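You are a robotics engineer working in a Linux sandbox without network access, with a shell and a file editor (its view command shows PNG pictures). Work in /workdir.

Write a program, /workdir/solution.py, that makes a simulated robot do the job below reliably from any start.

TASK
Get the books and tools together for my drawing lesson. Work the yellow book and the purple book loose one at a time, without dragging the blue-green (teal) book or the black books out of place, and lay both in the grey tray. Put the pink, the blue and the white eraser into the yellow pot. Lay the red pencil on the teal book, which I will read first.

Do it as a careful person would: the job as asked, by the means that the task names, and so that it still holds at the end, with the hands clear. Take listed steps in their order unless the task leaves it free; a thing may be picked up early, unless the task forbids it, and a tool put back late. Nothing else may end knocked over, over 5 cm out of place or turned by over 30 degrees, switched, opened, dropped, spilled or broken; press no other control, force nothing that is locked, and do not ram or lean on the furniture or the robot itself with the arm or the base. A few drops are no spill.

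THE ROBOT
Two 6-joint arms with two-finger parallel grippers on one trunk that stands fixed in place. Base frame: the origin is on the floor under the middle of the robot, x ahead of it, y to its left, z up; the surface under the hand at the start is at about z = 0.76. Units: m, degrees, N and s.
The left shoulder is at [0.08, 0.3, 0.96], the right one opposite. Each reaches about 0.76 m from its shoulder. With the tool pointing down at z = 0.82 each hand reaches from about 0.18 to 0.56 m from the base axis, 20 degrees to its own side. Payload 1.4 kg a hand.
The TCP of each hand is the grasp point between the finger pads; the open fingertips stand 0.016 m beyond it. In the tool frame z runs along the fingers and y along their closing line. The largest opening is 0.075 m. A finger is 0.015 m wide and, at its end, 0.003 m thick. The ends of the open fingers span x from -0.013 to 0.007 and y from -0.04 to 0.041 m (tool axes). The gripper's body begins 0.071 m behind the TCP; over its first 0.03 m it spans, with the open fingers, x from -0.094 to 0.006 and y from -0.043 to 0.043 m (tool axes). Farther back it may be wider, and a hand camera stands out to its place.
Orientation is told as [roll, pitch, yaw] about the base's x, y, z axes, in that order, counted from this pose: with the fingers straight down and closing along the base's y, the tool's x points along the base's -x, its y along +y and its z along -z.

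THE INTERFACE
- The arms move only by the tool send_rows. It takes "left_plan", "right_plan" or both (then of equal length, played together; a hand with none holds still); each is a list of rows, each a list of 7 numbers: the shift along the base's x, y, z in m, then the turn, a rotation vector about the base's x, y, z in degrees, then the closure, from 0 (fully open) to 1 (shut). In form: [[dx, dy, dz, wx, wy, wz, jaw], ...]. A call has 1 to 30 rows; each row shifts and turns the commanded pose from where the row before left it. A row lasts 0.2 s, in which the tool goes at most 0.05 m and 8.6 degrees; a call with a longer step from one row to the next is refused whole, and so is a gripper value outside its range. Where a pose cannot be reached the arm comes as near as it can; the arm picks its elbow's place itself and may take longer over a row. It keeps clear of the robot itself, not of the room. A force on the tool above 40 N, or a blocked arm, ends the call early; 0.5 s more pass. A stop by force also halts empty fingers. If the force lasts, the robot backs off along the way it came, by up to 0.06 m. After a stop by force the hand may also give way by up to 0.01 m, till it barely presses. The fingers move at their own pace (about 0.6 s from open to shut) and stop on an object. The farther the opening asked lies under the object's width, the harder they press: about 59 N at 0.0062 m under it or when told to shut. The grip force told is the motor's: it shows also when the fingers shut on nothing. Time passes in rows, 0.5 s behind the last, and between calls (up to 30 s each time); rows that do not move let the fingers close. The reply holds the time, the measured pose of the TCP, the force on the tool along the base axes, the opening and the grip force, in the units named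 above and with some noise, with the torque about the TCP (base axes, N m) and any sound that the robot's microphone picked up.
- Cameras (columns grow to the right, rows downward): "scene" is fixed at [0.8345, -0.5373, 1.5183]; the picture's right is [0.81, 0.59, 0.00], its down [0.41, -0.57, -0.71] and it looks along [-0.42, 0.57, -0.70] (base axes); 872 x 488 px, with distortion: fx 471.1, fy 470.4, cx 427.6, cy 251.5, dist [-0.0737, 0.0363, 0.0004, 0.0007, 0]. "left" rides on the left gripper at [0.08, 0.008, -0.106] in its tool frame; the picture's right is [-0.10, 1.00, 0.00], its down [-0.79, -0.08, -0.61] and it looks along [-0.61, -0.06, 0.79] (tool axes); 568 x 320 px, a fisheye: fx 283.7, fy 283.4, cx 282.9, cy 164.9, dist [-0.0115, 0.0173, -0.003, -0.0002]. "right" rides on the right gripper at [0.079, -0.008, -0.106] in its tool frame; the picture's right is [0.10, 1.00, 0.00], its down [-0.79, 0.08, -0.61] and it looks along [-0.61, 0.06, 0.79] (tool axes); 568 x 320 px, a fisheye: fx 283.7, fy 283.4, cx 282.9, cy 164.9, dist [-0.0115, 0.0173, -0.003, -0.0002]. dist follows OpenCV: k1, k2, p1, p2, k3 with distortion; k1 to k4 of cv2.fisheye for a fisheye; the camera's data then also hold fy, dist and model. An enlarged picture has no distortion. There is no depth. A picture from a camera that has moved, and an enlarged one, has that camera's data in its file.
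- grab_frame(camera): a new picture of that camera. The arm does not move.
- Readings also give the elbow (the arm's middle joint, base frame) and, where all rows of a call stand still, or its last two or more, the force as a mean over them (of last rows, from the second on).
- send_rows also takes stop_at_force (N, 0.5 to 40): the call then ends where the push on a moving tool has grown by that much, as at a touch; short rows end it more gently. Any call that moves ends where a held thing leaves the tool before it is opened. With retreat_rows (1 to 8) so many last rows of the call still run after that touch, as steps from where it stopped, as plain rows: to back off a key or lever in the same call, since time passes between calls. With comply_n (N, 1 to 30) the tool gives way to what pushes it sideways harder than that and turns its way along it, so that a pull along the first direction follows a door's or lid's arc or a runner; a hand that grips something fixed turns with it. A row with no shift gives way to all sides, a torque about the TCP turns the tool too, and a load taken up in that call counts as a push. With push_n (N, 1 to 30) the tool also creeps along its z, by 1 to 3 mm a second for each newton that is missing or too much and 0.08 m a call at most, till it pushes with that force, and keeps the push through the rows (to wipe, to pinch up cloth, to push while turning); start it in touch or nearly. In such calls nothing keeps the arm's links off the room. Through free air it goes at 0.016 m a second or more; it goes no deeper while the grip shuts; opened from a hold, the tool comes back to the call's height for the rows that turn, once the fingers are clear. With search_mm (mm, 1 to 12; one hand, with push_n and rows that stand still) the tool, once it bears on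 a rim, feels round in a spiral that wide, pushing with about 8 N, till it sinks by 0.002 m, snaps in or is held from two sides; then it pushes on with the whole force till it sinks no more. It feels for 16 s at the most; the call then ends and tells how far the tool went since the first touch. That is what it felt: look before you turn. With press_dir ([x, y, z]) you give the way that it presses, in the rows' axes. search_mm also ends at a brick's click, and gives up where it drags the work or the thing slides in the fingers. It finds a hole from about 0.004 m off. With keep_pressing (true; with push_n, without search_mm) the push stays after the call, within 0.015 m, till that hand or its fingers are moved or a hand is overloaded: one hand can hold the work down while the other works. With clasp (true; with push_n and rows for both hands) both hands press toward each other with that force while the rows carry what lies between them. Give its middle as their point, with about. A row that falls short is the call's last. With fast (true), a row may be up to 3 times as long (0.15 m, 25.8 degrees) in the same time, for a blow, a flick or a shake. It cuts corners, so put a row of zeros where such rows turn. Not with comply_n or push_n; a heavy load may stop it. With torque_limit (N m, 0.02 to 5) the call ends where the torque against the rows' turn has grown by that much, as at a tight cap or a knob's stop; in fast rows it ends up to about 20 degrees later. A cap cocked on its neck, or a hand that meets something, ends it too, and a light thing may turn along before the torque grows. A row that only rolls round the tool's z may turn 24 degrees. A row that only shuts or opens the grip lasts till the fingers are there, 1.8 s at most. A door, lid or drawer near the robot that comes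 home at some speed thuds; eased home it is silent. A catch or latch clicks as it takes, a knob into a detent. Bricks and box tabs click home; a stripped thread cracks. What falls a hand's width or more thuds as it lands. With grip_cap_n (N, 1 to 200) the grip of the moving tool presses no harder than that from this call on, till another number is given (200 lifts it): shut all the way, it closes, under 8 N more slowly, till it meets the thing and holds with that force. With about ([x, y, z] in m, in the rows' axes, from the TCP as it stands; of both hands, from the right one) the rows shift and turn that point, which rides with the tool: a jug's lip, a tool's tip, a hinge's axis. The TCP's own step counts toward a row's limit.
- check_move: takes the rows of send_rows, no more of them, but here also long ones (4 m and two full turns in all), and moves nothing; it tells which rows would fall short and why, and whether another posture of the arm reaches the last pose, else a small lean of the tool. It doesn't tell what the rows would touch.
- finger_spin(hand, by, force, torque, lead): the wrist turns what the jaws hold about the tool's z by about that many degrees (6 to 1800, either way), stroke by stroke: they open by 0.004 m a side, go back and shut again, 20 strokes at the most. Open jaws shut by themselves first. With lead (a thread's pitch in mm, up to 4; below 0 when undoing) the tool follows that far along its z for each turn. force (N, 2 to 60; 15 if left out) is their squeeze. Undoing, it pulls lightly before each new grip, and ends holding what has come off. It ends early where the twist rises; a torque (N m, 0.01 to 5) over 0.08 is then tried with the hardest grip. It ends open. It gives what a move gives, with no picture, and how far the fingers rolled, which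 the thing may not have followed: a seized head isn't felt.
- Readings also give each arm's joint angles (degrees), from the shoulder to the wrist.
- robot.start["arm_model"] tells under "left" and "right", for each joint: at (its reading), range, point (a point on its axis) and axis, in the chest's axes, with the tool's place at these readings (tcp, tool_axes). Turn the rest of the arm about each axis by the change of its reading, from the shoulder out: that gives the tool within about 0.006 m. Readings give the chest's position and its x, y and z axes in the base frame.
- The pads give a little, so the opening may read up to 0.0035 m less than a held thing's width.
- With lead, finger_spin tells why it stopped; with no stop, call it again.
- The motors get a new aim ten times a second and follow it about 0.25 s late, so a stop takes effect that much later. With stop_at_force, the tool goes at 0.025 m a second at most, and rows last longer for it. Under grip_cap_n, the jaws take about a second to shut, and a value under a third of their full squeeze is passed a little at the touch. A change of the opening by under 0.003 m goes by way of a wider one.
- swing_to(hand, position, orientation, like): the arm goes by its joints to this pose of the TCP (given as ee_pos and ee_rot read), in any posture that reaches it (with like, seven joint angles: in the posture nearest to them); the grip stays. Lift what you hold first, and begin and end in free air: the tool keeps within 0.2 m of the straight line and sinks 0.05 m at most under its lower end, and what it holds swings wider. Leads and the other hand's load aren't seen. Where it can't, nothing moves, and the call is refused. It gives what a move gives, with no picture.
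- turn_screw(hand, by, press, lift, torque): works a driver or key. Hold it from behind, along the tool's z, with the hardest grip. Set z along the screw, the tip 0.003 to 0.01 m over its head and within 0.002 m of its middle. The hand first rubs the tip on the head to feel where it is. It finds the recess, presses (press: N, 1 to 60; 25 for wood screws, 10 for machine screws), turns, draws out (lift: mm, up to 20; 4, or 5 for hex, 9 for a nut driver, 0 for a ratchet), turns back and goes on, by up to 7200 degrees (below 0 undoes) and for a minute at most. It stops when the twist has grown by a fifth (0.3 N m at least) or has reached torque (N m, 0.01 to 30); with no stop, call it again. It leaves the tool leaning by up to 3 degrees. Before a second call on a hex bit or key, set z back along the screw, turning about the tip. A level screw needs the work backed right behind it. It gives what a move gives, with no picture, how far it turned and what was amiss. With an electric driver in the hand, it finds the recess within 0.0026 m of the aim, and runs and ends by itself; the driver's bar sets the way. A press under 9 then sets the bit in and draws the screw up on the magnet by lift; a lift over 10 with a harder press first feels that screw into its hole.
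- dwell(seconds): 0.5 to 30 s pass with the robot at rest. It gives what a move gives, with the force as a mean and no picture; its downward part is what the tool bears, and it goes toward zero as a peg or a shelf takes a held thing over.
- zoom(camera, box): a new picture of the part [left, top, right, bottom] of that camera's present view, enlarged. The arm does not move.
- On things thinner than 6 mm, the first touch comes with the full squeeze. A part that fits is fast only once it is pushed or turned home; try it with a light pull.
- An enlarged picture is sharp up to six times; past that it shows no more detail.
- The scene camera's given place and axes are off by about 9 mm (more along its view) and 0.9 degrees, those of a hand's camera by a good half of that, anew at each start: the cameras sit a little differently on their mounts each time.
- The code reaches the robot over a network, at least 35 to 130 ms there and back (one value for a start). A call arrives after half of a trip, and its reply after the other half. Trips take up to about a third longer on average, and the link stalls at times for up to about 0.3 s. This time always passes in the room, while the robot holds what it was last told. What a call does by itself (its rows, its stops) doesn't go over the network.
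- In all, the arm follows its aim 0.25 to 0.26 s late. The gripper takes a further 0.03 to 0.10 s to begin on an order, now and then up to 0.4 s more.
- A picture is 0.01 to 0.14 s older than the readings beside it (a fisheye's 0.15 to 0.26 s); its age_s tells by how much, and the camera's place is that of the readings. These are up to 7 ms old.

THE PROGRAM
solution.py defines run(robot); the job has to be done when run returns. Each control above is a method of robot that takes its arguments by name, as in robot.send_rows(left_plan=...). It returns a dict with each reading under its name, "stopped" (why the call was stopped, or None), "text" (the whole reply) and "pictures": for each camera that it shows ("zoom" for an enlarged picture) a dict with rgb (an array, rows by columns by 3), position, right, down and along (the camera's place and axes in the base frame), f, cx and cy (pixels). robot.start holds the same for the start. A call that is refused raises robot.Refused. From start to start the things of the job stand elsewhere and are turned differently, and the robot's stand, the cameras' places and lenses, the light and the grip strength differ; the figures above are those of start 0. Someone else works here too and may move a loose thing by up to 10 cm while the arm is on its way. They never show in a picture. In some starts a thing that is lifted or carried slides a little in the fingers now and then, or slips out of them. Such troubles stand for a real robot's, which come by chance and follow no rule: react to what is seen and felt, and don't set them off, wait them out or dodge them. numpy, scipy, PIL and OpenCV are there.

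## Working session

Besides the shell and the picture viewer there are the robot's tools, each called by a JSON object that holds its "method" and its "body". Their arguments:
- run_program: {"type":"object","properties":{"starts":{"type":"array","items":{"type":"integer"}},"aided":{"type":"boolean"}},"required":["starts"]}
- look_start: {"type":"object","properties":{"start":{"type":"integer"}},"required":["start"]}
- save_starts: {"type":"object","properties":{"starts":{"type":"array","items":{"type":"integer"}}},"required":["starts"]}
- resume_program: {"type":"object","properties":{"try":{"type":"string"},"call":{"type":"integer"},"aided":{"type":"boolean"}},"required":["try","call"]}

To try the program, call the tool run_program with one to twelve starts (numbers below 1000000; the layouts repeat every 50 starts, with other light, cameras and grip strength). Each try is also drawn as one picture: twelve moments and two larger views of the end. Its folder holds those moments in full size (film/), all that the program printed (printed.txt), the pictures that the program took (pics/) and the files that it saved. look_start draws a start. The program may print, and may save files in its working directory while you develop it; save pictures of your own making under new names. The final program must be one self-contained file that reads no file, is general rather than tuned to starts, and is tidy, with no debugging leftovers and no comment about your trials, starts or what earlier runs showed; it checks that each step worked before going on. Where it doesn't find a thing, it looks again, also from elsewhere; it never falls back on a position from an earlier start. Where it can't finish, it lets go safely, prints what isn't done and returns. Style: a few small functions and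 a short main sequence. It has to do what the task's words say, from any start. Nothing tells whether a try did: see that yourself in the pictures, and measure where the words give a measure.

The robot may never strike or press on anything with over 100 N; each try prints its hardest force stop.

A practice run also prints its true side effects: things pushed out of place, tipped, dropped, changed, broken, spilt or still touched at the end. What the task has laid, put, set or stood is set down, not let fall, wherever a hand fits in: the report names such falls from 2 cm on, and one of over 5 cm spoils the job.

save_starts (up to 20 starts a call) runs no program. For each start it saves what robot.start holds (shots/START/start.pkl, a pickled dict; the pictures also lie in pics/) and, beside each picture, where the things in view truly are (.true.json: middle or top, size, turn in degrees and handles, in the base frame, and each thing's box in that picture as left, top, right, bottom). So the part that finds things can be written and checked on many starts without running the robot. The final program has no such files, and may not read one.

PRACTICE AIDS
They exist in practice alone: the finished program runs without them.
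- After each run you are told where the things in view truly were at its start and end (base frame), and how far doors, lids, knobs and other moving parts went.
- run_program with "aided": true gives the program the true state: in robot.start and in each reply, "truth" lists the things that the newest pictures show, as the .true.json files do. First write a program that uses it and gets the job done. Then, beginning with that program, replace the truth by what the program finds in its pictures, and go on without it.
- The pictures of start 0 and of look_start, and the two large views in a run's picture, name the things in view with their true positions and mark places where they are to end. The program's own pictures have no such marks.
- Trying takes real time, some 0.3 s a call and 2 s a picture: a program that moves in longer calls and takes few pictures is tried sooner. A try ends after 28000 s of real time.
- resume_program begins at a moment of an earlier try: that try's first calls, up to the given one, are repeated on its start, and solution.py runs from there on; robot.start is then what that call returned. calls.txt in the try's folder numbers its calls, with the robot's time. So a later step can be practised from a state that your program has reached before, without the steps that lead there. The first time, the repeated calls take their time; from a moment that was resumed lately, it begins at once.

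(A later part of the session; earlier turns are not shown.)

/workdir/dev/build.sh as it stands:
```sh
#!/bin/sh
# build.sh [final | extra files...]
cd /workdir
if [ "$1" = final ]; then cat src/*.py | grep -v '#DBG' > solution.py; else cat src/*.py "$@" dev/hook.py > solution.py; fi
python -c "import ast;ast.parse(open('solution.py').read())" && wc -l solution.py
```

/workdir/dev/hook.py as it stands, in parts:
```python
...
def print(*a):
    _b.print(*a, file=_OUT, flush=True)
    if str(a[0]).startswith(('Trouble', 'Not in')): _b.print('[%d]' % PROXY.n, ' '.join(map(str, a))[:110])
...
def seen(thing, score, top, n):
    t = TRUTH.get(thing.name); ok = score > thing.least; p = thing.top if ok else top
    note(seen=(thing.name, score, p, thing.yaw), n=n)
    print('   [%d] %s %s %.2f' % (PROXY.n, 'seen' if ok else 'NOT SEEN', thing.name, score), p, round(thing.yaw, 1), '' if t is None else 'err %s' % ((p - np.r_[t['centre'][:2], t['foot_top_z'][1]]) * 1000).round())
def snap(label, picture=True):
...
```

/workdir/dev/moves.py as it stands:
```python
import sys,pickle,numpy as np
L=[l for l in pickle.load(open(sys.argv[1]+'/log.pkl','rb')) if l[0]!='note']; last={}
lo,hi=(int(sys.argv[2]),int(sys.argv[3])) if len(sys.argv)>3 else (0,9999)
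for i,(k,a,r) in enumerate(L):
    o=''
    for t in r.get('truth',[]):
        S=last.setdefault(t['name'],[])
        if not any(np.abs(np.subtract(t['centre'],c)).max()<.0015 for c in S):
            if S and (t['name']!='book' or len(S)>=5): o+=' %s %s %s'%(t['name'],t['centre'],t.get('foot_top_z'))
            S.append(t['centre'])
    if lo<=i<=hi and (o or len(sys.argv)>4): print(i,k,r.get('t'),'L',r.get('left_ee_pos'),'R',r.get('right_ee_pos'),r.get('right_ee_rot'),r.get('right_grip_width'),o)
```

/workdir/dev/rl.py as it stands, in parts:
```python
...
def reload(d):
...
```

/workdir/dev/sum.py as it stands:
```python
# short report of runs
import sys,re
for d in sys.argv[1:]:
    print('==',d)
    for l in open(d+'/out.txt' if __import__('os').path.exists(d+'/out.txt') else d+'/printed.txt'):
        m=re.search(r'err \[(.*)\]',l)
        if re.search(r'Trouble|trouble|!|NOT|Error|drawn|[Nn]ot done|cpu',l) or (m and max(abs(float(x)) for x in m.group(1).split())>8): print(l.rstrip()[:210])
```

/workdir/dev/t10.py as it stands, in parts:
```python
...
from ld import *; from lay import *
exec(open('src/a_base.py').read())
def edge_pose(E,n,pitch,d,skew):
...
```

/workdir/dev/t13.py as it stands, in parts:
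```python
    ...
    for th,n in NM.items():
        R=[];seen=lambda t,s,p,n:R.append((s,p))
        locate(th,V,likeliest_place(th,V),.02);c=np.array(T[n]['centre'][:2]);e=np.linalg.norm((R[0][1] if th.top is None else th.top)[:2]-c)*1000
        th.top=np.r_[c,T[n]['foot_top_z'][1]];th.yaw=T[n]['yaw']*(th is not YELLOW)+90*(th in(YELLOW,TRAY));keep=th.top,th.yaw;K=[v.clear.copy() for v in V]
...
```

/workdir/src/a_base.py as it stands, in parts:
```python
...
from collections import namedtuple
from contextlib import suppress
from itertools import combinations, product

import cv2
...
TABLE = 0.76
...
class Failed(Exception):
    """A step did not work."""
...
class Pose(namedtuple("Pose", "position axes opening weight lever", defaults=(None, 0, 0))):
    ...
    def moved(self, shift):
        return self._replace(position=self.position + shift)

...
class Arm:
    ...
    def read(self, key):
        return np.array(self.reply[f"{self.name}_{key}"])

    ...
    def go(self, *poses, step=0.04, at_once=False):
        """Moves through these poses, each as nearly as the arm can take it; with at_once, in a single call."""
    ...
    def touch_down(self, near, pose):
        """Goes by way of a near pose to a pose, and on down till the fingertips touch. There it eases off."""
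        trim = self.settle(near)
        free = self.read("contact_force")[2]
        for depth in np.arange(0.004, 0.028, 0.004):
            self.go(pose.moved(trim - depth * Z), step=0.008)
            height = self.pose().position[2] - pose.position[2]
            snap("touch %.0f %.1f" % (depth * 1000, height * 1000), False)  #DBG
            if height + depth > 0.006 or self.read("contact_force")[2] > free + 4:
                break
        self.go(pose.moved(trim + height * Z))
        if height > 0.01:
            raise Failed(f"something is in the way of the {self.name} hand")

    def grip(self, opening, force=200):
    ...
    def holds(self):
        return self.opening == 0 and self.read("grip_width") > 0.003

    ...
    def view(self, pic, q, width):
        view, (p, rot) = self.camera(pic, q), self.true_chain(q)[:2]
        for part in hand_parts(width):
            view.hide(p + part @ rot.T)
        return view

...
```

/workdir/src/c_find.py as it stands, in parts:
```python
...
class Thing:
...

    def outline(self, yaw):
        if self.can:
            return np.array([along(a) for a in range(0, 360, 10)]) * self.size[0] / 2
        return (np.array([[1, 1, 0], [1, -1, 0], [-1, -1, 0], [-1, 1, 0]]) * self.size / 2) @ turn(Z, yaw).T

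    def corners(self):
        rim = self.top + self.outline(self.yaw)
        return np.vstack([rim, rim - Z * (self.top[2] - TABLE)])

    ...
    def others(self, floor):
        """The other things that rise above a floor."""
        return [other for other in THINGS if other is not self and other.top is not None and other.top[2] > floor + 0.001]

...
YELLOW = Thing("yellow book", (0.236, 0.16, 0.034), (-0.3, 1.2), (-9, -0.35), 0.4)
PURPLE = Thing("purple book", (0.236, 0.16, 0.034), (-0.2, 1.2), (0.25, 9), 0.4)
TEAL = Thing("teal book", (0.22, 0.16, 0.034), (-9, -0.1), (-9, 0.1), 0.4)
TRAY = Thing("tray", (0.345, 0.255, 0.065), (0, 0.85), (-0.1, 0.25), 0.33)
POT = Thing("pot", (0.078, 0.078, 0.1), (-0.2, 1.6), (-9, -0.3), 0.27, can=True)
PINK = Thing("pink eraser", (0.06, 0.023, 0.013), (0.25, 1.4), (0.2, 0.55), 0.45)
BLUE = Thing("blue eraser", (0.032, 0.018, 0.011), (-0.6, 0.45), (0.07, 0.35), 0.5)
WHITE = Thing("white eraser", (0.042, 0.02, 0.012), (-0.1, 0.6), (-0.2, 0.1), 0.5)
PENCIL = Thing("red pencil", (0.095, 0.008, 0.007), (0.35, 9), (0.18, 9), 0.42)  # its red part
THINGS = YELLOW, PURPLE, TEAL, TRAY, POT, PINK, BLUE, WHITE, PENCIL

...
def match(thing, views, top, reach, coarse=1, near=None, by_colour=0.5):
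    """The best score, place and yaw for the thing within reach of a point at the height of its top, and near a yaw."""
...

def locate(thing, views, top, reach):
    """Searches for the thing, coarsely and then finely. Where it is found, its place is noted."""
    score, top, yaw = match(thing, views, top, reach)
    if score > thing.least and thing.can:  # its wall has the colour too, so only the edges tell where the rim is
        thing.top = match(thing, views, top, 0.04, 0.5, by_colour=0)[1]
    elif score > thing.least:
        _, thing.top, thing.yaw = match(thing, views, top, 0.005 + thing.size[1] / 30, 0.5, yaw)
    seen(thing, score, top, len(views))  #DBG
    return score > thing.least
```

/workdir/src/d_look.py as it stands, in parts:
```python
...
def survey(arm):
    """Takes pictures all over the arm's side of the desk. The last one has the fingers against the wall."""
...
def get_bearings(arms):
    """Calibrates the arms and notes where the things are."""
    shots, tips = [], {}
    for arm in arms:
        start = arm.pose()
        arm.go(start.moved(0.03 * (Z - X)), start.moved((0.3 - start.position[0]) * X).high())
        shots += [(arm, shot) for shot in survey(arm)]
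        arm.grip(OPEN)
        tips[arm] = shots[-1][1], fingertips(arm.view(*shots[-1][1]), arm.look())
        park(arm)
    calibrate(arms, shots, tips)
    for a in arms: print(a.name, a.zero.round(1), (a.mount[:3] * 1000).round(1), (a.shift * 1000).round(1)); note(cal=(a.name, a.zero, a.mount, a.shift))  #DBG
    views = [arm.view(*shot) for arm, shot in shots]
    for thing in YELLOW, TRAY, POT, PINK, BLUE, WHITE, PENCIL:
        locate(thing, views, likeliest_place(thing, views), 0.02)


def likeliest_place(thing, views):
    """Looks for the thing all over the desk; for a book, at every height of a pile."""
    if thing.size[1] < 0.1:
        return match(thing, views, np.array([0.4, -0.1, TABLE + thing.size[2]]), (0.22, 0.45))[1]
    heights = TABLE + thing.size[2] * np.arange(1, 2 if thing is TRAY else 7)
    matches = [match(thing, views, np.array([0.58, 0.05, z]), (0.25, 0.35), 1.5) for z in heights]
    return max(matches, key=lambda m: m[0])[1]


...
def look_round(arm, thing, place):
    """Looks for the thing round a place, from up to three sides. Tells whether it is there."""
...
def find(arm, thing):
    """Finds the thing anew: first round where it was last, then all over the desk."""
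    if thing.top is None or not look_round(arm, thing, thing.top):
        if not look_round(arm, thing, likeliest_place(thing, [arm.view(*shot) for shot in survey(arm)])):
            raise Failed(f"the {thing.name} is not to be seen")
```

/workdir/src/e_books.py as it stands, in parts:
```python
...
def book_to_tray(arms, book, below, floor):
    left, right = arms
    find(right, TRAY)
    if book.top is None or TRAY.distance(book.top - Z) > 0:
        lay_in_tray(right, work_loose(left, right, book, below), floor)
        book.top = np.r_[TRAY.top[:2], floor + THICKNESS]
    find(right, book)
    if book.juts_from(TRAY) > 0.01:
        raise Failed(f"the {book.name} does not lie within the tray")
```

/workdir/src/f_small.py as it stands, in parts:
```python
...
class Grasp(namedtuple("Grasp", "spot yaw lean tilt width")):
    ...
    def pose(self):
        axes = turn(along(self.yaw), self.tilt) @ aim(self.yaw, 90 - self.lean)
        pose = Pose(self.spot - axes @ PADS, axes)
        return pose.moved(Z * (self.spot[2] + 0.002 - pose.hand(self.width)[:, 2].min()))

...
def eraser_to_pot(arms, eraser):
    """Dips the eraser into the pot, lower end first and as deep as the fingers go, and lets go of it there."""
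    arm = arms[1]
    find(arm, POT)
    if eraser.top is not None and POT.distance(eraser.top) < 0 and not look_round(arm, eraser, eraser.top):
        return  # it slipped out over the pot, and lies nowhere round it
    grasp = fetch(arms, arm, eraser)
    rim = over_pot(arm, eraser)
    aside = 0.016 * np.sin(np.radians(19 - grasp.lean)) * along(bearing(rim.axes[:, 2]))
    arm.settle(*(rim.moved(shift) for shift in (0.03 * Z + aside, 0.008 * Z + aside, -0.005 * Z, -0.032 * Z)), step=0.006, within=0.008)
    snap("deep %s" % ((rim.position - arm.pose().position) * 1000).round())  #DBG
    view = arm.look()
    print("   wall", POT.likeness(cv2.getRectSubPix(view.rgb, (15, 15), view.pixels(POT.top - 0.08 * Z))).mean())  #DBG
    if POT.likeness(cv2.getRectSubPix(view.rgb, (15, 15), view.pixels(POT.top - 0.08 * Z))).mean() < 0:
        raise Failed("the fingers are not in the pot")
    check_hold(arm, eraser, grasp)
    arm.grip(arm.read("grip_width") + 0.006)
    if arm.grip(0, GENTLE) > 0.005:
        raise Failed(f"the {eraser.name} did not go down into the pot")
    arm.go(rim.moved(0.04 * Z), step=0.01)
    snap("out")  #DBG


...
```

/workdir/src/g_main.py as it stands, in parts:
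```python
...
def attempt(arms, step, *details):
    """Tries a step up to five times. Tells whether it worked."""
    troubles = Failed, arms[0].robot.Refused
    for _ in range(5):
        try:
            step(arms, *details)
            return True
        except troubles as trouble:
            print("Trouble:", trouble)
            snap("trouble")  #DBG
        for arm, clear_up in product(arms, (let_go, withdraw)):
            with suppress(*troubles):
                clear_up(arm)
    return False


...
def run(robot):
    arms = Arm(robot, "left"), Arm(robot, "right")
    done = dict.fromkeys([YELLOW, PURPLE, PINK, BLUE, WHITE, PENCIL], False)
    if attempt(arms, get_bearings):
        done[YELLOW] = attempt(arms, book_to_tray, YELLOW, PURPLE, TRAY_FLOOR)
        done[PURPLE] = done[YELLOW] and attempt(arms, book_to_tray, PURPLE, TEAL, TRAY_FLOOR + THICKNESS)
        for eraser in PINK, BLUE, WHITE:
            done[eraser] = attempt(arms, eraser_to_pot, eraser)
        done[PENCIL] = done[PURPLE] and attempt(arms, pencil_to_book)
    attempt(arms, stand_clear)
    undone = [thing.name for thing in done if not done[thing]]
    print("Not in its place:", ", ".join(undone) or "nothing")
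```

```bash
cd /workdir; python - <<'EOF'
s=open('dev/t13.py').read()
s=s.replace("R=[];seen=lambda t,s,p,n:R.append((s,p))","R=[];seen=lambda t,s,p,n:R.append((s,p));src=open('src/c_find.py').read();exec(src[src.index('def locate'):])")
open('dev/t13.py','w').write(s)
EOF
(python dev/t13.py runs/022_* > /tmp/a.txt &  python dev/t13.py runs/012_start{0,12,22,38,39,8}; wait; cat /tmp/a.txt); python dev/sum.py runs/022_start7 | grep -v "pot" | cut -c1-170; python dev/sum.py runs/022_start3 | grep -v "pot" | cut -c1-170;  python dev/moves.py runs/022_start34 200 222;  python dev/moves.py runs/022_start11 238 255
```

```text
012_start0   | yel 0.61  2 f0.19 | tra 0.46  2 f0.28 | pot 0.48  4 f0.18 | pin 0.69  2 f0.28 | blu 0.67  1 f0.18 | whi 0.74  4 f0.27 | red 0.61  1 f0.41
012_start12  | yel 0.65  2 f0.19 | tra 0.44  4 f0.25 | pot 0.44  5 f0.22 | pin 0.81  3 f0.21 | blu 0.65  3 f0.17 | whi 0.83  3 f0.30 | red 0.62  4 f0.34
012_start22  | yel 0.61  4 f0.24 | tra 0.42  4 f0.21 | pot 0.43  2 f0.21 | pin 0.64  4 f0.19 | blu 0.75  4 f0.17 | whi 0.86  4 f0.27 | red 0.48 15 f0.25
012_start38  | yel 0.62  0 f0.18 | tra 0.45  2 f0.24 | pot 0.49  3 f0.21 | pin 0.48  3 f0.26 | blu 0.79  3 f0.24 | whi 0.72  4 f0.26 | red 0.50  2 f0.34
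012_start39  | yel 0.64  2 f0.20 | tra 0.48  2 f0.18 | pot 0.40  6 f0.17 | pin 0.71  3 f0.27 | blu 0.78  3 f0.18 | whi 0.85  4 f0.25 | red 0.56  4 f0.31
012_start8   | yel 0.59  2 f0.20 | tra 0.43  8 f0.18 | pot 0.54  2 f0.23 | pin 0.76  4 f0.21 | blu 0.74  4 f0.17 | whi 0.82  3 f0.24 | red 0.60 13 f0.23
022_start11  | yel 0.66  4 f0.18 | tra 0.42  3 f0.17 | pot 0.54  2 f0.21 | pin 0.67  1 f0.27 | blu 0.87  2 f0.46 | whi 0.77  1 f0.29 | red 0.62 11 f0.35
022_start21  | yel 0.65  4 f0.20 | tra 0.49  4 f0.27 | pot 0.48  3 f0.19 | pin 0.74  3 f0.24 | blu 0.75  4 f0.25 | whi 0.85  4 f0.25 | red 0.64  4 f0.33
022_start28  | yel 0.67  0 f0.23 | tra 0.54  3 f0.19 | pot 0.44  2 f0.30 | pin 0.69  2 f0.26 | blu 0.82  3 f0.20 | whi 0.84  4 f0.30 | red 0.61  2 f0.35
022_start3   | yel 0.65  2 f0.17 | tra 0.45  2 f0.28 | pot 0.52  1 f0.19 | pin 0.62  1 f0.25 | blu 0.78  3 f0.21 | whi 0.84  2 f0.25 | red 0.65  3 f0.48
022_start34  | yel 0.70  0 f0.20 | tra 0.48  5 f0.23 | pot 0.46  2 f0.21 | pin 0.69  3 f0.33 | blu 0.89  4 f0.18 | whi 0.87  3 f0.34 | red 0.65  3 f0.43
022_start7   | yel 0.68  3 f0.17 | tra 0.55  2 f0.19 | pot 0.43  4 f0.22 | pin 0.61  2 f0.29 | blu 0.72  1 f0.24 | whi 0.85  1 f0.35 | red 0.68  8 f0.43
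== runs/022_start7
  ! 216 send_rows ['stopped in row 8 (right hand): the held thing left the tool; the commanded pose is now the measured one']
Trouble: stopped in row 8 (right hand): the held thing left the tool; the commanded pose is now the measured one
   [218] trouble rows 13 w 0.0000 f [-1.6, -1.1, -1.2] | pink eraser [0.364, 0.0, 0.771] [0.76, 0.783]
   [229] seen pink eraser 0.48 [0.366 0.008 0.773] 36.9 err [  2.   8. -10.]
   [233] seen pink eraser 0.46 [0.37  0.008 0.773] 36.9 err [  6.   8. -10.]
   [268] trouble rows 11 w 0.0126 f [0.0, 0.6, -1.7] | pink eraser [0.291, -0.172, 1.051] [1.038, 1.065]
   [286] NOT SEEN pink eraser 0.44 [0.384 0.061 0.773] 36.9 err [  58.   92. -211.]
   [289] NOT SEEN pink eraser 0.24 [0.388 0.059 0.773] 36.9 err [  65.   73. -209.]
   [292] NOT SEEN pink eraser 0.28 [ 0.252 -0.003  0.773] 36.9 err [ -88.   34. -210.]
   [322] NOT SEEN pink eraser 0.42 [ 0.51  -0.298  0.773] 36.9 err [ 104.    8. -211.]
   [325] NOT SEEN pink eraser 0.25 [ 0.51  -0.296  0.773] 36.9 err [  76.   -8. -210.]
   [328] NOT SEEN pink eraser 0.18 [ 0.54  -0.286  0.773] 36.9 err [ 110.   39. -210.]
Trouble: the pink eraser is not to be seen
   [328] trouble rows 16 w 0.0126 f [-4.4, -0.6, -2.1] | pink eraser [0.43, -0.325, 0.966] [0.948, 0.983]
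   [345] seen pink eraser 0.46 [0.385 0.055 0.773] 47.1 err [  55.   86. -211.]
  ! 347 send_rows ['heard: thud']
   [349] NOT SEEN pink eraser 0.26 [0.409 0.067 0.773] 47.1 err [ -3. -10. -10.]
Trouble: the pink eraser has moved
   [349] trouble rows 11 w 0.0410 f [-0.1, 0.4, 1.5] | pink eraser [0.412, 0.077, 0.771] [0.76, 0.783]
   [361] seen pink eraser 0.50 [0.416 0.085 0.773] 45.8 err [  4.   8. -10.]
   [365] NOT SEEN pink eraser 0.39 [0.422 0.091 0.773] 45.8 err [ 10.  14. -10.]
Trouble: the pink eraser has moved
   [365] trouble rows 11 w 0.0410 f [-0.7, -0.4, 1.9]
   [415] trouble rows 11 w 0.0173 f [0.1, 0.5, 0.2] | blue eraser [0.297, -0.172, 1.052] [1.044, 1.06]
   [471] trouble rows 11 w 0.0176 f [-1.6, 1.2, -1.9] | blue eraser [0.295, -0.171, 1.053] [1.045, 1.061]
   [528] trouble rows 11 w 0.0173 f [-0.1, 1.1, -0.9] | blue eraser [0.3, -0.172, 1.052] [1.044, 1.06]
   [584] trouble rows 11 w 0.0173 f [-1.4, -0.3, -2.8] | blue eraser [0.297, -0.17, 1.05] [1.039, 1.06]
cpu 41
== runs/022_start3
  ! 97 send_rows ['stopped in row 16 (right hand): the held thing left the tool; the commanded pose is now the measured one']
Trouble: stopped in row 16 (right hand): the held thing left the tool; the commanded pose is now the measured one
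   [99] trouble rows 29 w 0.0000 f [0.0, -0.4, -0.5] | yellow book [0.564, 0.185, 0.913] [0.896, 0.93]
   [268] trouble rows 16 w 0.0224 f [-1.3, -1.6, -2.5] | pink eraser [0.38, -0.199, 1.048] [1.029, 1.066]
   [345] trouble rows 16 w 0.0224 f [-1.1, 0.8, -1.2] | pink eraser [0.379, -0.2, 1.048] [1.029, 1.066]
   [424] trouble rows 16 w 0.0224 f [1.4, -0.2, 0.0] | pink eraser [0.378, -0.201, 1.05] [1.033, 1.067]
   [550] trouble rows 16 w 0.0224 f [-0.2, 0.2, 0.5] | pink eraser [0.381, -0.201, 1.047] [1.027, 1.066]
cpu 40
207 send_rows 412.1 L [0.1962, 0.5248, 0.9892] R [0.308, -0.0114, 0.8004] [-0.5, 20.1, 170.2] 0.0408  big eraser [0.404, -0.004, 0.766] [0.76, 0.773]
244 send_rows 427.3 L [0.1906, 0.5407, 0.9926] R [0.4913, -0.1505, 0.8127] [-2.0, -13.2, 42.3] 0.0376  eraser [0.483, -0.089, 0.766] [0.76, 0.772]
245 send_rows 428.5 L [0.1906, 0.5407, 0.9926] R [0.4888, -0.1501, 0.8043] [-2.0, -13.2, 42.5] 0.0376  eraser [0.482, -0.08, 0.766] [0.76, 0.772]
```

```bash
cd /workdir; python - <<'EOF'
def sub(f,a,b):
    s=open(f).read(); assert s.count(a)==1,(f,a,s.count(a)); open(f,'w').write(s.replace(a,b))
f='src/a_base.py'
sub(f,'''        self.go(pose.moved(trim + height * Z))
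        if height > 0.01:
            raise Failed(f"something is in the way of the {self.name} hand")
''','''        self.go(pose.moved(trim + height * Z))
''')
sub(f,'from contextlib import suppress\n','from contextlib import suppress\nfrom copy import copy\n')
f='src/c_find.py'
sub(f,'if other is not self and','if other.name != self.name and')
sub(f,'''    def outline(self, yaw):''','''    def on_side(self):
        twin = copy(self)
        twin.size = self.size[[0, 2, 1]]
        return twin

    def outline(self, yaw):''')
sub(f,'THINGS = YELLOW, PURPLE, TEAL, TRAY, POT, PINK, BLUE, WHITE, PENCIL','ERASERS = PINK, BLUE, WHITE\nTHINGS = YELLOW, PURPLE, TEAL, TRAY, POT, *ERASERS, PENCIL')
sub(f,'(0.18, 9), 0.42)','(0.18, 9), 0.5)')
s=open(f).read(); s=s[:s.index('def locate(')]+'''def locate(thing, views, top, reach):
    """Searches for the thing, coarsely and then finely. Where it is found, its place is noted."""
    shapes = [thing, thing.on_side()] if thing in ERASERS else [thing]
    matches = [(*match(shape, views, top + Z * (shape.size[2] - thing.size[2]), reach), shape) for shape in shapes]
    score, place, yaw, shape = max(matches, key=lambda m: m[0])
    if thing.can:  # its wall has the colour too, so only the edges tell where the rim is
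        _, place, yaw = match(shape, views, place, 0.04, 0.5, by_colour=0)
    else:
        _, place, yaw = match(shape, views, place, 0.005 + thing.size[1] / 30, 0.5, yaw)
    if score > thing.least:
        thing.top, thing.yaw = np.r_[place[:2], top[2]], yaw
    seen(thing, score, place, len(views) * (1 if shape is thing else -1))  #DBG
    return score > thing.least
'''
open(f,'w').write(s)
f='src/d_look.py'
sub(f,'''    for thing in YELLOW, TRAY, POT, PINK, BLUE, WHITE, PENCIL:
        locate(thing, views, likeliest_place(thing, views), 0.02)


def likeliest_place(thing, views):
    """Looks for the thing all over the desk; for a book, at every height of a pile."""''','''    for thing in YELLOW, TRAY, POT, *ERASERS, PENCIL:
        _, thing.top, thing.yaw = search_desk(thing, views)
        seen(thing, _, thing.top, 17)  #DBG


def search_desk(thing, views):
    """The best match for the thing all over the desk; for a book, at any height of a pile."""''')
sub(f,'(0.22, 0.45))[1]','(0.22, 0.45))')
sub(f,'    return max(matches, key=lambda m: m[0])[1]','    return max(matches, key=lambda m: m[0])')
sub(f,'''    if thing.top is None or not look_round(arm, thing, thing.top):
        if not look_round(arm, thing, likeliest_place(thing, [arm.view(*shot) for shot in survey(arm)])):
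''','''    if not look_round(arm, thing, thing.top):
        _, place, _ = search_desk(thing, [arm.view(*shot) for shot in survey(arm)])
        if not look_round(arm, thing, place):
''')
sub('src/e_books.py','if book.top is None or TRAY.distance','if TRAY.distance')
sub('src/f_small.py','if eraser.top is not None and POT.distance','if POT.distance')
f='src/g_main.py'
sub(f,'''        try:
            step(arms, *details)''','''        try:
            if any(arm.holds() for arm in arms):
                raise Failed("a hand is not free")
            step(arms, *details)''')
sub(f,'[YELLOW, PURPLE, PINK, BLUE, WHITE, PENCIL]','[YELLOW, PURPLE, *ERASERS, PENCIL]')
sub(f,'for eraser in PINK, BLUE, WHITE','for eraser in ERASERS')
sub('dev/hook.py',"thing.name, score), p,","thing.name + ' SIDE' * (n < 0), score), p,")
sub('dev/sum.py',"NOT|","NOT|SIDE|")
s=open('dev/t13.py').read().replace('likeliest_place(th,V)','search_desk(th,V)[1]');open('dev/t13.py','w').write(s)
open('dev/t18.py','w').write('''# local single-view scores of small things: flat / side, true and false
import sys,pickle
exec(open('dev/rl.py').read())
for d in sys.argv[1:]:
    A,V,TT,S=reload(d);done=set()
    for i,name,score,p,yaw in S:
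        th=[t for t in (*ERASERS,PENCIL) if t.name==name]
        if th and i in V and i>66 and TT[i][name]['centre'][2]<.78:
            th=th[0];T=TT[i][name];key=(name,tuple(np.round(T['centre'],2)),V[i].width>.02)
            if key in done: continue
            done.add(key)
            for t in THINGS:
                if t.name in TT[i]: U=TT[i][t.name];t.top=np.r_[U['centre'][:2],U['foot_top_z'][1]];t.yaw=U['yaw']+90*(t is TRAY)
            o='%s %d %s %s'%(d[9:],i,name[:4],'SIDE' if th.top[2]>.776 else '')
            for hide in 0,1:
                if hide: V[i].hide(th.corners(),3);o+=' | false'
                for sh in (th,th.on_side())[:1+(th is not PENCIL)]:
                    s,q,y=match(sh,[V[i]],np.r_[th.top[:2],TABLE+sh.size[2]],.12);o+=' %.2f'%s+('' if hide else '(%2.0f)'%(np.linalg.norm((q-th.top)[:2])*1000))
            print(o,flush=True)
''')
EOF
(python dev/t18.py runs/022_start{7,11,3} > /tmp/a.txt &  python dev/t18.py runs/022_start{21,28} runs/019_start33; wait; cat /tmp/a.txt)
```

```text
start21 202 pink  0.84( 2) 0.54( 4) | false 0.20 0.23
start21 206 pink  0.83( 0) 0.53( 4) | false 0.22 0.22
start21 237 blue  0.78( 4) 0.54( 9) | false 0.17 0.18
start21 241 blue  0.82( 3) 0.56( 4) | false 0.15 0.17
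start21 275 whit  0.90( 4) 0.59( 6) | false 0.15 0.18
start21 279 whit  0.93( 4) 0.61( 6) | false 0.17 0.20
start21 313 red   0.76( 4) | false 0.23
start21 317 red   0.72( 4) | false 0.15
start28 170 pink  0.76( 2) 0.50( 2) | false 0.24 0.22
start28 174 pink  0.79( 2) 0.50( 3) | false 0.24 0.22
start28 206 blue  0.91( 4) 0.63( 6) | false 0.21 0.22
start28 210 blue  0.93( 3) 0.65( 6) | false 0.21 0.20
start28 257 whit  0.91( 2) 0.64(10) | false 0.21 0.28
start28 261 whit  0.78( 4) 0.65( 6) | false 0.21 0.22
start28 290 red   0.72( 3) | false 0.24
start28 294 red   0.67( 4) | false 0.41
start33 168 pink  0.75( 4) 0.59(10) | false 0.20 0.22
start33 172 pink  0.53( 4) 0.60(18) | false 0.22 0.26
start33 224 pink  0.00(170) 0.00(170) | false 0.00 0.00
start33 229 pink  0.76( 2) 0.56( 8) | false 0.18 0.24
start33 259 blue  0.76( 4) 0.67( 2) | false 0.21 0.22
start33 263 blue  0.71( 6) 0.52( 6) | false 0.17 0.18
start33 295 whit  0.89( 3) 0.62( 4) | false 0.19 0.18
start33 299 whit  0.90( 4) 0.61( 2) | false 0.34 0.41
start33 329 red   0.72( 4) | false 0.25
start33 333 red   0.67( 4) | false 0.30
start7 204 pink  0.81( 0) 0.50( 6) | false 0.21 0.21
start7 208 pink  0.83( 2) 0.50( 2) | false 0.18 0.18
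start7 229 pink SIDE 0.48( 8) 0.82( 3) | false 0.23 0.21
start7 233 pink SIDE 0.46(12) 0.79( 2) | false 0.18 0.28
start7 349 pink SIDE 0.37(16) 0.67( 6) | false 0.34 0.42
start7 361 pink SIDE 0.50(10) 0.78( 4) | false 0.27 0.45
start7 377 blue  0.88( 0) 0.63( 4) | false 0.16 0.19
start7 381 blue  0.90( 4) 0.64( 2) | false 0.28 0.45
start7 547 blue  0.89( 0) 0.63( 4) | false 0.16 0.18
start7 551 blue  0.92( 3) 0.63( 4) | false 0.28 0.46
start11 168 pink  0.81( 3) 0.51( 6) | false 0.16 0.15
start11 172 pink  0.86( 0) 0.52( 4) | false 0.17 0.15
start11 205 blue  0.92( 2) 0.68( 4) | false 0.18 0.22
start11 209 blue  0.92( 2) 0.71( 4) | false 0.16 0.18
start11 239 whit  0.76( 3) 0.52( 6) | false 0.19 0.33
start11 243 whit  0.77( 3) 0.50( 7) | false 0.18 0.20
start11 261 whit  0.72( 2) 0.48( 7) | false 0.26 0.37
start11 265 whit  0.86( 2) 0.59( 6) | false 0.21 0.31
start11 297 red   0.71(13) | false 0.47
start11 301 red   0.64(13) | false 0.24
start3 208 pink  0.84( 4) 0.50( 6) | false 0.21 0.18
start3 212 pink  0.84( 2) 0.51( 7) | false 0.20 0.23
start3 286 pink  0.83( 4) 0.51( 4) | false 0.21 0.20
start3 290 pink  0.83( 2) 0.51( 7) | false 0.21 0.23
```

```bash
cd /workdir; sed -i 's/(0.2, 0.55), 0.45)/(0.2, 0.55), 0.5)/' src/c_find.py; dev/build.sh
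```

```text
976 solution.py
```

{"method": "run_program", "body": {"starts": [7,3,80,82,87,88,62,86], "aided": true}}

```text
start 7: the program ran to its end; ended at 601 s after 341 calls; force stops 0; side effects: none; picture: runs/023_start7/film.png
truly, at the start (base frame, m): book middle [0.52, 0.172, 0.913], turned 5.0 degrees; drawing tray middle [0.613, -0.14, 0.792], turned -87.0 degrees; book middle [0.54, 0.172, 0.879], turned 5.0 degrees; big eraser middle [0.312, 0.049, 0.766], turned -171.0 degrees; pencil pot middle [0.352, -0.149, 0.81], turned 175.0 degrees; eraser middle [0.336, -0.431, 0.766], turned 85.0 degrees; small eraser middle [0.411, -0.328, 0.765], turned 19.0 degrees; two B pencil middle [0.252, -0.019, 0.764], turned -92.0 degrees; book middle [0.56, 0.18, 0.845], turned 5.0 degrees; hard pencil middle [0.6, -0.4, 0.764], turned -8.0 degrees; soft pencil middle [0.595, -0.435, 0.764], turned 3.0 degrees; book middle [0.58, 0.176, 0.811], turned 5.0 degrees; book middle [0.58, 0.18, 0.777], turned 5.0 degrees; shavings drawer middle [0.666, -0.565, 0.781], slid to 0.0 (shut 0.0, open 0.05); colour pencil middle [0.79, -0.335, 0.764], turned 1.0 degrees; colour pencil middle [0.8, -0.3, 0.764], turned -2.0 degrees
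truly, at the end (base frame, m): book middle [0.662, -0.132, 0.781], turned -180.0 degrees; drawing tray middle [0.613, -0.14, 0.792], turned -87.0 degrees; book middle [0.652, -0.135, 0.815], turned 176.0 degrees; pencil pot middle [0.353, -0.149, 0.81], turned 175.0 degrees; two B pencil middle [0.548, 0.179, 0.866], turned 90.0 degrees; book middle [0.56, 0.18, 0.845], turned 4.0 degrees
truly, parts that move: shavings drawer slides from 0 (shut) to 50 (open) mm: 0 at the start, 0 to 0 on the way, 0 at the end; instrument drawer slides from 0 (shut) to 320 (open) mm: 0 at the start, 0 to 0 on the way, 0 at the end; lamp switch turns from -10 (shut) to 10 (open) degrees: 10 at the start, 10 to 10 on the way, 10 at the end; lamp head turns from -25 (shut) to 20 (open) degrees: 0 at the start, 0 to 0 on the way, 0 at the end; sharpener crank turns from 0 (shut) to 360 (open) degrees: 0 at the start, 0 to 0 on the way, 0 at the end; eraser drawer slides from 0 (shut) to 320 (open) mm: 0 at the start, 0 to 0 on the way, 0 at the end; pencil drawer slides from 0 (shut) to 320 (open) mm: 0 at the start, 0 to 0 on the way, 0 at the end
[341] Not in its place: nothing

start 3: the program ran to its end; ended at 544 s after 316 calls; force stops 0; side effects: none; picture: runs/023_start3/film.png
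truly, at the start (base frame, m): book middle [0.57, 0.222, 0.913], turned 5.0 degrees; drawing tray middle [0.62, -0.1, 0.792], turned 0.0 degrees; book middle [0.59, 0.222, 0.879], turned 5.0 degrees; big eraser middle [0.344, 0.03, 0.766], turned -171.0 degrees; pencil pot middle [0.439, -0.168, 0.81], turned 180.0 degrees; eraser middle [0.397, -0.253, 0.766], turned -133.0 degrees; small eraser middle [0.327, -0.169, 0.765], turned -135.0 degrees; two B pencil middle [0.332, 0.106, 0.764], turned -149.0 degrees; book middle [0.61, 0.23, 0.845], turned 5.0 degrees; eraser drawer middle [0.497, -0.257, 0.659], slid to 0.0 (shut 0.0, open 0.32); book middle [0.63, 0.226, 0.811], turned 5.0 degrees; book middle [0.63, 0.23, 0.777], turned 5.0 degrees; hard pencil middle [0.65, -0.35, 0.764], turned -8.0 degrees; soft pencil middle [0.645, -0.385, 0.764], turned 3.0 degrees; instrument drawer middle [0.497, 0.15, 0.659], slid to 0.0 (shut 0.0, open 0.32); pencil drawer middle [0.497, 0.557, 0.659], slid to 0.0 (shut 0.0, open 0.32)
truly, at the end (base frame, m): book middle [0.65, -0.092, 0.781], turned 177.0 degrees; drawing tray middle [0.621, -0.1, 0.792], turned 0.0 degrees; book middle [0.659, -0.101, 0.815], turned 175.0 degrees; pencil pot middle [0.44, -0.168, 0.81], turned 180.0 degrees; two B pencil middle [0.599, 0.234, 0.866], turned 60.0 degrees; book middle [0.61, 0.23, 0.845], turned 4.0 degrees; pencil drawer middle [0.497, 0.557, 0.659], slid to 0.0 (shut 0.0, open 0.32)
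truly, parts that move: eraser drawer slides from 0 (shut) to 320 (open) mm: 0 at the start, 0 to 0 on the way, 0 at the end; instrument drawer slides from 0 (shut) to 320 (open) mm: 0 at the start, 0 to 0 on the way, 0 at the end; pencil drawer slides from 0 (shut) to 320 (open) mm: 0 at the start, 0 to 0 on the way, 0 at the end; shavings drawer slides from 0 (shut) to 50 (open) mm: 0 at the start, 0 to 0 on the way, 0 at the end; sharpener crank turns from 0 (shut) to 360 (open) degrees: 0 at the start, 0 to 0 on the way, 0 at the end; lamp head turns from -25 (shut) to 20 (open) degrees: 0 at the start, 0 to 0 on the way, 0 at the end
[210] Trouble: the blue eraser has moved
[316] Not in its place: nothing

start 80: the program ran to its end; ended at 593 s after 325 calls; force stops 0; side effects: none; picture: runs/023_start80/film.png
truly, at the start (base frame, m): book middle [0.57, 0.222, 0.913], turned 5.0 degrees; drawing tray middle [0.62, -0.1, 0.792], turned 0.0 degrees; book middle [0.59, 0.222, 0.879], turned 5.0 degrees; big eraser middle [0.453, -0.018, 0.766], turned 69.0 degrees; pencil pot middle [0.357, -0.156, 0.81], turned -134.0 degrees; eraser middle [0.313, -0.251, 0.766], turned 55.0 degrees; small eraser middle [0.386, -0.327, 0.765], turned 57.0 degrees; two B pencil middle [0.334, 0.074, 0.764], turned 149.0 degrees; book middle [0.61, 0.23, 0.845], turned 5.0 degrees; book middle [0.63, 0.226, 0.811], turned 5.0 degrees; book middle [0.63, 0.23, 0.777], turned 5.0 degrees; hard pencil middle [0.65, -0.35, 0.764], turned -8.0 degrees; soft pencil middle [0.645, -0.385, 0.764], turned 3.0 degrees; shavings drawer middle [0.716, -0.515, 0.781], slid to 0.0 (shut 0.0, open 0.05); sharpener crank middle [0.72, -0.584, 0.819], turned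 to 0.0 degrees (shut 0.0, open 360.0)
truly, at the end (base frame, m): book middle [0.653, -0.095, 0.781], turned -176.0 degrees; drawing tray middle [0.62, -0.1, 0.792], turned 0.0 degrees; book middle [0.647, -0.097, 0.815], turned -178.0 degrees; big eraser middle [0.361, -0.159, 0.771], turned -150.0 degrees; pencil pot middle [0.357, -0.157, 0.81], turned -133.0 degrees; eraser middle [0.368, -0.154, 0.795], turned -161.0 degrees; small eraser middle [0.355, -0.161, 0.783], turned -176.0 degrees; two B pencil middle [0.6, 0.232, 0.866], turned 60.0 degrees; book middle [0.61, 0.23, 0.845], turned 4.0 degrees
truly, parts that move: shavings drawer slides from 0 (shut) to 50 (open) mm: 0 at the start, 0 to 0 on the way, 0 at the end; sharpener crank turns from 0 (shut) to 360 (open) degrees: 0 at the start, 0 to 0 on the way, 0 at the end; eraser drawer slides from 0 (shut) to 320 (open) mm: 0 at the start, 0 to 0 on the way, 0 at the end; instrument drawer slides from 0 (shut) to 320 (open) mm: 0 at the start, 0 to 0 on the way, 0 at the end; lamp switch turns from -10 (shut) to 10 (open) degrees: 10 at the start, 10 to 10 on the way, 10 at the end; pencil drawer slides from 0 (shut) to 320 (open) mm: 0 at the start, 0 to 0 on the way, 0 at the end
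[325] Not in its place: nothing

start 82: the program ran to its end; ended at 605 s after 334 calls; force stops 0; side effects: none; picture: runs/023_start82/film.png
truly, at the start (base frame, m): book middle [0.52, 0.172, 0.913], turned 5.0 degrees; drawing tray middle [0.57, -0.15, 0.792], turned 0.0 degrees; book middle [0.54, 0.172, 0.879], turned 5.0 degrees; big eraser middle [0.378, -0.03, 0.766], turned 179.0 degrees; pencil pot middle [0.306, -0.11, 0.81], turned 10.0 degrees; eraser middle [0.403, -0.226, 0.766], turned -48.0 degrees; small eraser middle [0.287, -0.24, 0.765], turned -23.0 degrees; two B pencil middle [0.313, 0.06, 0.764], turned 170.0 degrees; book middle [0.56, 0.18, 0.845], turned 5.0 degrees; hard pencil middle [0.6, -0.4, 0.764], turned -8.0 degrees; soft pencil middle [0.595, -0.435, 0.764], turned 3.0 degrees; book middle [0.58, 0.176, 0.811], turned 5.0 degrees; book middle [0.58, 0.18, 0.777], turned 5.0 degrees; shavings drawer middle [0.666, -0.565, 0.781], slid to 0.0 (shut 0.0, open 0.05); colour pencil middle [0.79, -0.335, 0.764], turned 1.0 degrees; colour pencil middle [0.8, -0.3, 0.764], turned -2.0 degrees
truly, at the end (base frame, m): book middle [0.608, -0.14, 0.781], turned -166.0 degrees; drawing tray middle [0.571, -0.15, 0.792], turned 0.0 degrees; book middle [0.602, -0.141, 0.815], turned -109.0 degrees; pencil pot middle [0.301, -0.14, 0.81], turned 32.0 degrees; two B pencil middle [0.546, 0.178, 0.866], turned -90.0 degrees; book middle [0.56, 0.18, 0.845], turned -45.0 degrees
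truly, parts that move: shavings drawer slides from 0 (shut) to 50 (open) mm: 0 at the start, 0 to 0 on the way, 0 at the end; lamp switch turns from -10 (shut) to 10 (open) degrees: 10 at the start, 10 to 10 on the way, 10 at the end; lamp head turns from -25 (shut) to 20 (open) degrees: 0 at the start, 0 to 0 on the way, 0 at the end; sharpener crank turns from 0 (shut) to 360 (open) degrees: 0 at the start, 0 to 0 on the way, 0 at the end
[171] Trouble: the pink eraser has moved
[334] Not in its place: nothing

start 87: the program ran to its end; ended at 506 s after 300 calls; force stops 0; side effects: none; picture: runs/023_start87/film.png
truly, at the start (base frame, m): book middle [0.57, 0.272, 0.913], turned 5.0 degrees; drawing tray middle [0.62, -0.05, 0.792], turned 0.0 degrees; book middle [0.59, 0.272, 0.879], turned 5.0 degrees; big eraser middle [0.456, 0.001, 0.766], turned 86.0 degrees; pencil pot middle [0.385, -0.105, 0.81], turned -57.0 degrees; eraser middle [0.465, -0.265, 0.766], turned -133.0 degrees; small eraser middle [0.348, -0.241, 0.765], turned -146.0 degrees; two B pencil middle [0.347, 0.18, 0.764], turned -130.0 degrees; book middle [0.61, 0.28, 0.845], turned 5.0 degrees; book middle [0.63, 0.276, 0.811], turned 5.0 degrees; book middle [0.63, 0.28, 0.777], turned 5.0 degrees; soft pencil middle [0.645, -0.335, 0.764], turned 3.0 degrees; hard pencil middle [0.65, -0.3, 0.764], turned -8.0 degrees; shavings drawer middle [0.716, -0.465, 0.781], slid to 0.0 (shut 0.0, open 0.05); sharpener crank middle [0.72, -0.534, 0.819], turned to 0.0 degrees (shut 0.0, open 360.0)
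truly, at the end (base frame, m): book middle [0.653, -0.042, 0.781], turned -169.0 degrees; drawing tray middle [0.62, -0.05, 0.792], turned 0.0 degrees; book middle [0.647, -0.044, 0.815], turned -168.0 degrees; pencil pot middle [0.385, -0.105, 0.81], turned -58.0 degrees; two B pencil middle [0.597, 0.276, 0.866], turned -61.0 degrees; book middle [0.61, 0.28, 0.845], turned 4.0 degrees
truly, parts that move: shavings drawer slides from 0 (shut) to 50 (open) mm: 0 at the start, 0 to 0 on the way, 0 at the end; sharpener crank turns from 0 (shut) to 360 (open) degrees: 0 at the start, 0 to 0 on the way, 0 at the end; eraser drawer slides from 0 (shut) to 320 (open) mm: 0 at the start, 0 to 0 on the way, 0 at the end; instrument drawer slides from 0 (shut) to 320 (open) mm: 0 at the start, 0 to 0 on the way, 0 at the end
[300] Not in its place: nothing

start 88: the program ran to its end; ended at 622 s after 355 calls; force stops 0; side effects: none; picture: runs/023_start88/film.png
truly, at the start (base frame, m): book middle [0.57, 0.272, 0.913], turned 5.0 degrees; drawing tray middle [0.62, -0.05, 0.792], turned 0.0 degrees; book middle [0.59, 0.272, 0.879], turned 5.0 degrees; big eraser middle [0.469, 0.182, 0.766], turned -36.0 degrees; pencil pot middle [0.413, -0.089, 0.81], turned 162.0 degrees; eraser middle [0.335, -0.298, 0.766], turned 91.0 degrees; small eraser middle [0.372, -0.317, 0.765], turned -73.0 degrees; two B pencil middle [0.41, 0.058, 0.764], turned -26.0 degrees; book middle [0.61, 0.28, 0.845], turned 5.0 degrees; book middle [0.63, 0.276, 0.811], turned 5.0 degrees; book middle [0.63, 0.28, 0.777], turned 5.0 degrees; soft pencil middle [0.645, -0.335, 0.764], turned 3.0 degrees; hard pencil middle [0.65, -0.3, 0.764], turned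 -8.0 degrees; shavings drawer middle [0.716, -0.465, 0.781], slid to 0.0 (shut 0.0, open 0.05)
truly, at the end (base frame, m): book middle [0.652, -0.045, 0.781], turned -171.0 degrees; drawing tray middle [0.62, -0.05, 0.792], turned 0.0 degrees; book middle [0.648, -0.045, 0.815], turned -170.0 degrees; pencil pot middle [0.412, -0.09, 0.81], turned 163.0 degrees; eraser middle [0.416, -0.078, 0.784], turned 23.0 degrees; small eraser middle [0.406, -0.063, 0.774], turned 18.0 degrees; two B pencil middle [0.595, 0.281, 0.866], turned 89.0 degrees; book middle [0.61, 0.28, 0.845], turned 4.0 degrees
truly, parts that move: shavings drawer slides from 0 (shut) to 50 (open) mm: 0 at the start, 0 to 0 on the way, 0 at the end; eraser drawer slides from 0 (shut) to 320 (open) mm: 0 at the start, 0 to 0 on the way, 0 at the end; sharpener crank turns from 0 (shut) to 360 (open) degrees: 0 at the start, 0 to 0 on the way, 0 at the end; instrument drawer slides from 0 (shut) to 320 (open) mm: 0 at the start, 0 to 0 on the way, 0 at the end; lamp head turns from -25 (shut) to 20 (open) degrees: 0 at the start, 0 to 0 on the way, 0 at the end
[209] Trouble: stopped in row 7 (right hand): the held thing left the tool; the commanded pose is now the measured o
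[355] Not in its place: nothing

start 62: the program ran to its end; ended at 559 s after 312 calls; force stops 0; side effects: none; picture: runs/023_start62/film.png
truly, at the start (base frame, m): book middle [0.57, 0.272, 0.913], turned 5.0 degrees; drawing tray middle [0.62, -0.05, 0.792], turned 0.0 degrees; book middle [0.59, 0.272, 0.879], turned 5.0 degrees; big eraser middle [0.431, -0.056, 0.766], turned 99.0 degrees; pencil pot middle [0.402, -0.193, 0.81], turned 73.0 degrees; eraser middle [0.36, -0.29, 0.766], turned 83.0 degrees; small eraser middle [0.306, -0.291, 0.765], turned -119.0 degrees; two B pencil middle [0.431, 0.159, 0.764], turned -65.0 degrees; book middle [0.61, 0.28, 0.845], turned 5.0 degrees; soft pencil middle [0.645, -0.335, 0.764], turned 3.0 degrees; hard pencil middle [0.65, -0.3, 0.764], turned -8.0 degrees; shavings drawer middle [0.716, -0.465, 0.781], slid to 0.0 (shut 0.0, open 0.05); book middle [0.63, 0.276, 0.811], turned 5.0 degrees; lamp switch middle [0.618, 0.807, 0.793], turned to 10.0 degrees (shut -10.0, open 10.0); book middle [0.63, 0.28, 0.777], turned 5.0 degrees
truly, at the end (base frame, m): book middle [0.652, -0.026, 0.781], turned -147.0 degrees; drawing tray middle [0.62, -0.05, 0.792], turned 0.0 degrees; book middle [0.647, -0.027, 0.815], turned -144.0 degrees; pencil pot middle [0.402, -0.193, 0.81], turned 73.0 degrees; two B pencil middle [0.593, 0.278, 0.866], turned 89.0 degrees; book middle [0.61, 0.28, 0.845], turned 4.0 degrees
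truly, parts that move: shavings drawer slides from 0 (shut) to 50 (open) mm: 0 at the start, 0 to 0 on the way, 0 at the end; lamp switch turns from -10 (shut) to 10 (open) degrees: 10 at the start, 10 to 10 on the way, 10 at the end; eraser drawer slides from 0 (shut) to 320 (open) mm: 0 at the start, 0 to 0 on the way, 0 at the end; sharpener crank turns from 0 (shut) to 360 (open) degrees: 0 at the start, 0 to 0 on the way, 0 at the end; instrument drawer slides from 0 (shut) to 320 (open) mm: 0 at the start, 0 to 0 on the way, 0 at the end; lamp head turns from -25 (shut) to 20 (open) degrees: 0 at the start, 0 to 0 on the way, 0 at the end; pencil drawer slides from 0 (shut) to 320 (open) mm: 0 at the start, 0 to 0 on the way, 0 at the end
[312] Not in its place: nothing

start 86: the program ran to its end; ended at 657 s after 358 calls; force stops 0; side effects: none; picture: runs/023_start86/film.png
truly, at the start (base frame, m): book middle [0.57, 0.272, 0.913], turned 5.0 degrees; drawing tray middle [0.668, -0.035, 0.792], turned -85.0 degrees; book middle [0.59, 0.272, 0.879], turned 5.0 degrees; big eraser middle [0.42, 0.075, 0.766], turned -83.0 degrees; pencil pot middle [0.419, -0.151, 0.81], turned -81.0 degrees; eraser middle [0.429, -0.316, 0.766], turned -16.0 degrees; small eraser middle [0.341, -0.163, 0.765], turned -174.0 degrees; two B pencil middle [0.332, 0.037, 0.764], turned -117.0 degrees; book middle [0.61, 0.28, 0.845], turned 5.0 degrees; book middle [0.63, 0.276, 0.811], turned 5.0 degrees; book middle [0.63, 0.28, 0.777], turned 5.0 degrees; soft pencil middle [0.645, -0.335, 0.764], turned 3.0 degrees; hard pencil middle [0.65, -0.3, 0.764], turned -8.0 degrees; shavings drawer middle [0.716, -0.465, 0.781], slid to 0.0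 (shut 0.0, open 0.05); sharpener crank middle [0.72, -0.534, 0.819], turned to 0.0 degrees (shut 0.0, open 360.0)
truly, at the end (base frame, m): book middle [0.702, -0.029, 0.781], turned -166.0 degrees; drawing tray middle [0.668, -0.035, 0.792], turned -85.0 degrees; book middle [0.71, -0.027, 0.815], turned -166.0 degrees; pencil pot middle [0.419, -0.151, 0.81], turned -81.0 degrees; two B pencil middle [0.597, 0.276, 0.866], turned -62.0 degrees; book middle [0.61, 0.28, 0.845], turned 4.0 degrees
truly, parts that move: shavings drawer slides from 0 (shut) to 50 (open) mm: 0 at the start, 0 to 0 on the way, 0 at the end; sharpener crank turns from 0 (shut) to 360 (open) degrees: 0 at the start, 0 to 0 on the way, 0 at the end; eraser drawer slides from 0 (shut) to 320 (open) mm: 0 at the start, 0 to 0 on the way, 0 at the end; instrument drawer slides from 0 (shut) to 320 (open) mm: 0 at the start, 0 to 0 on the way, 0 at the end; lamp head turns from -25 (shut) to 20 (open) degrees: 0 at the start, 0 to 0 on the way, 0 at the end
[318] Trouble: the red pencil is not in the fingers
[358] Not in its place: nothing
```

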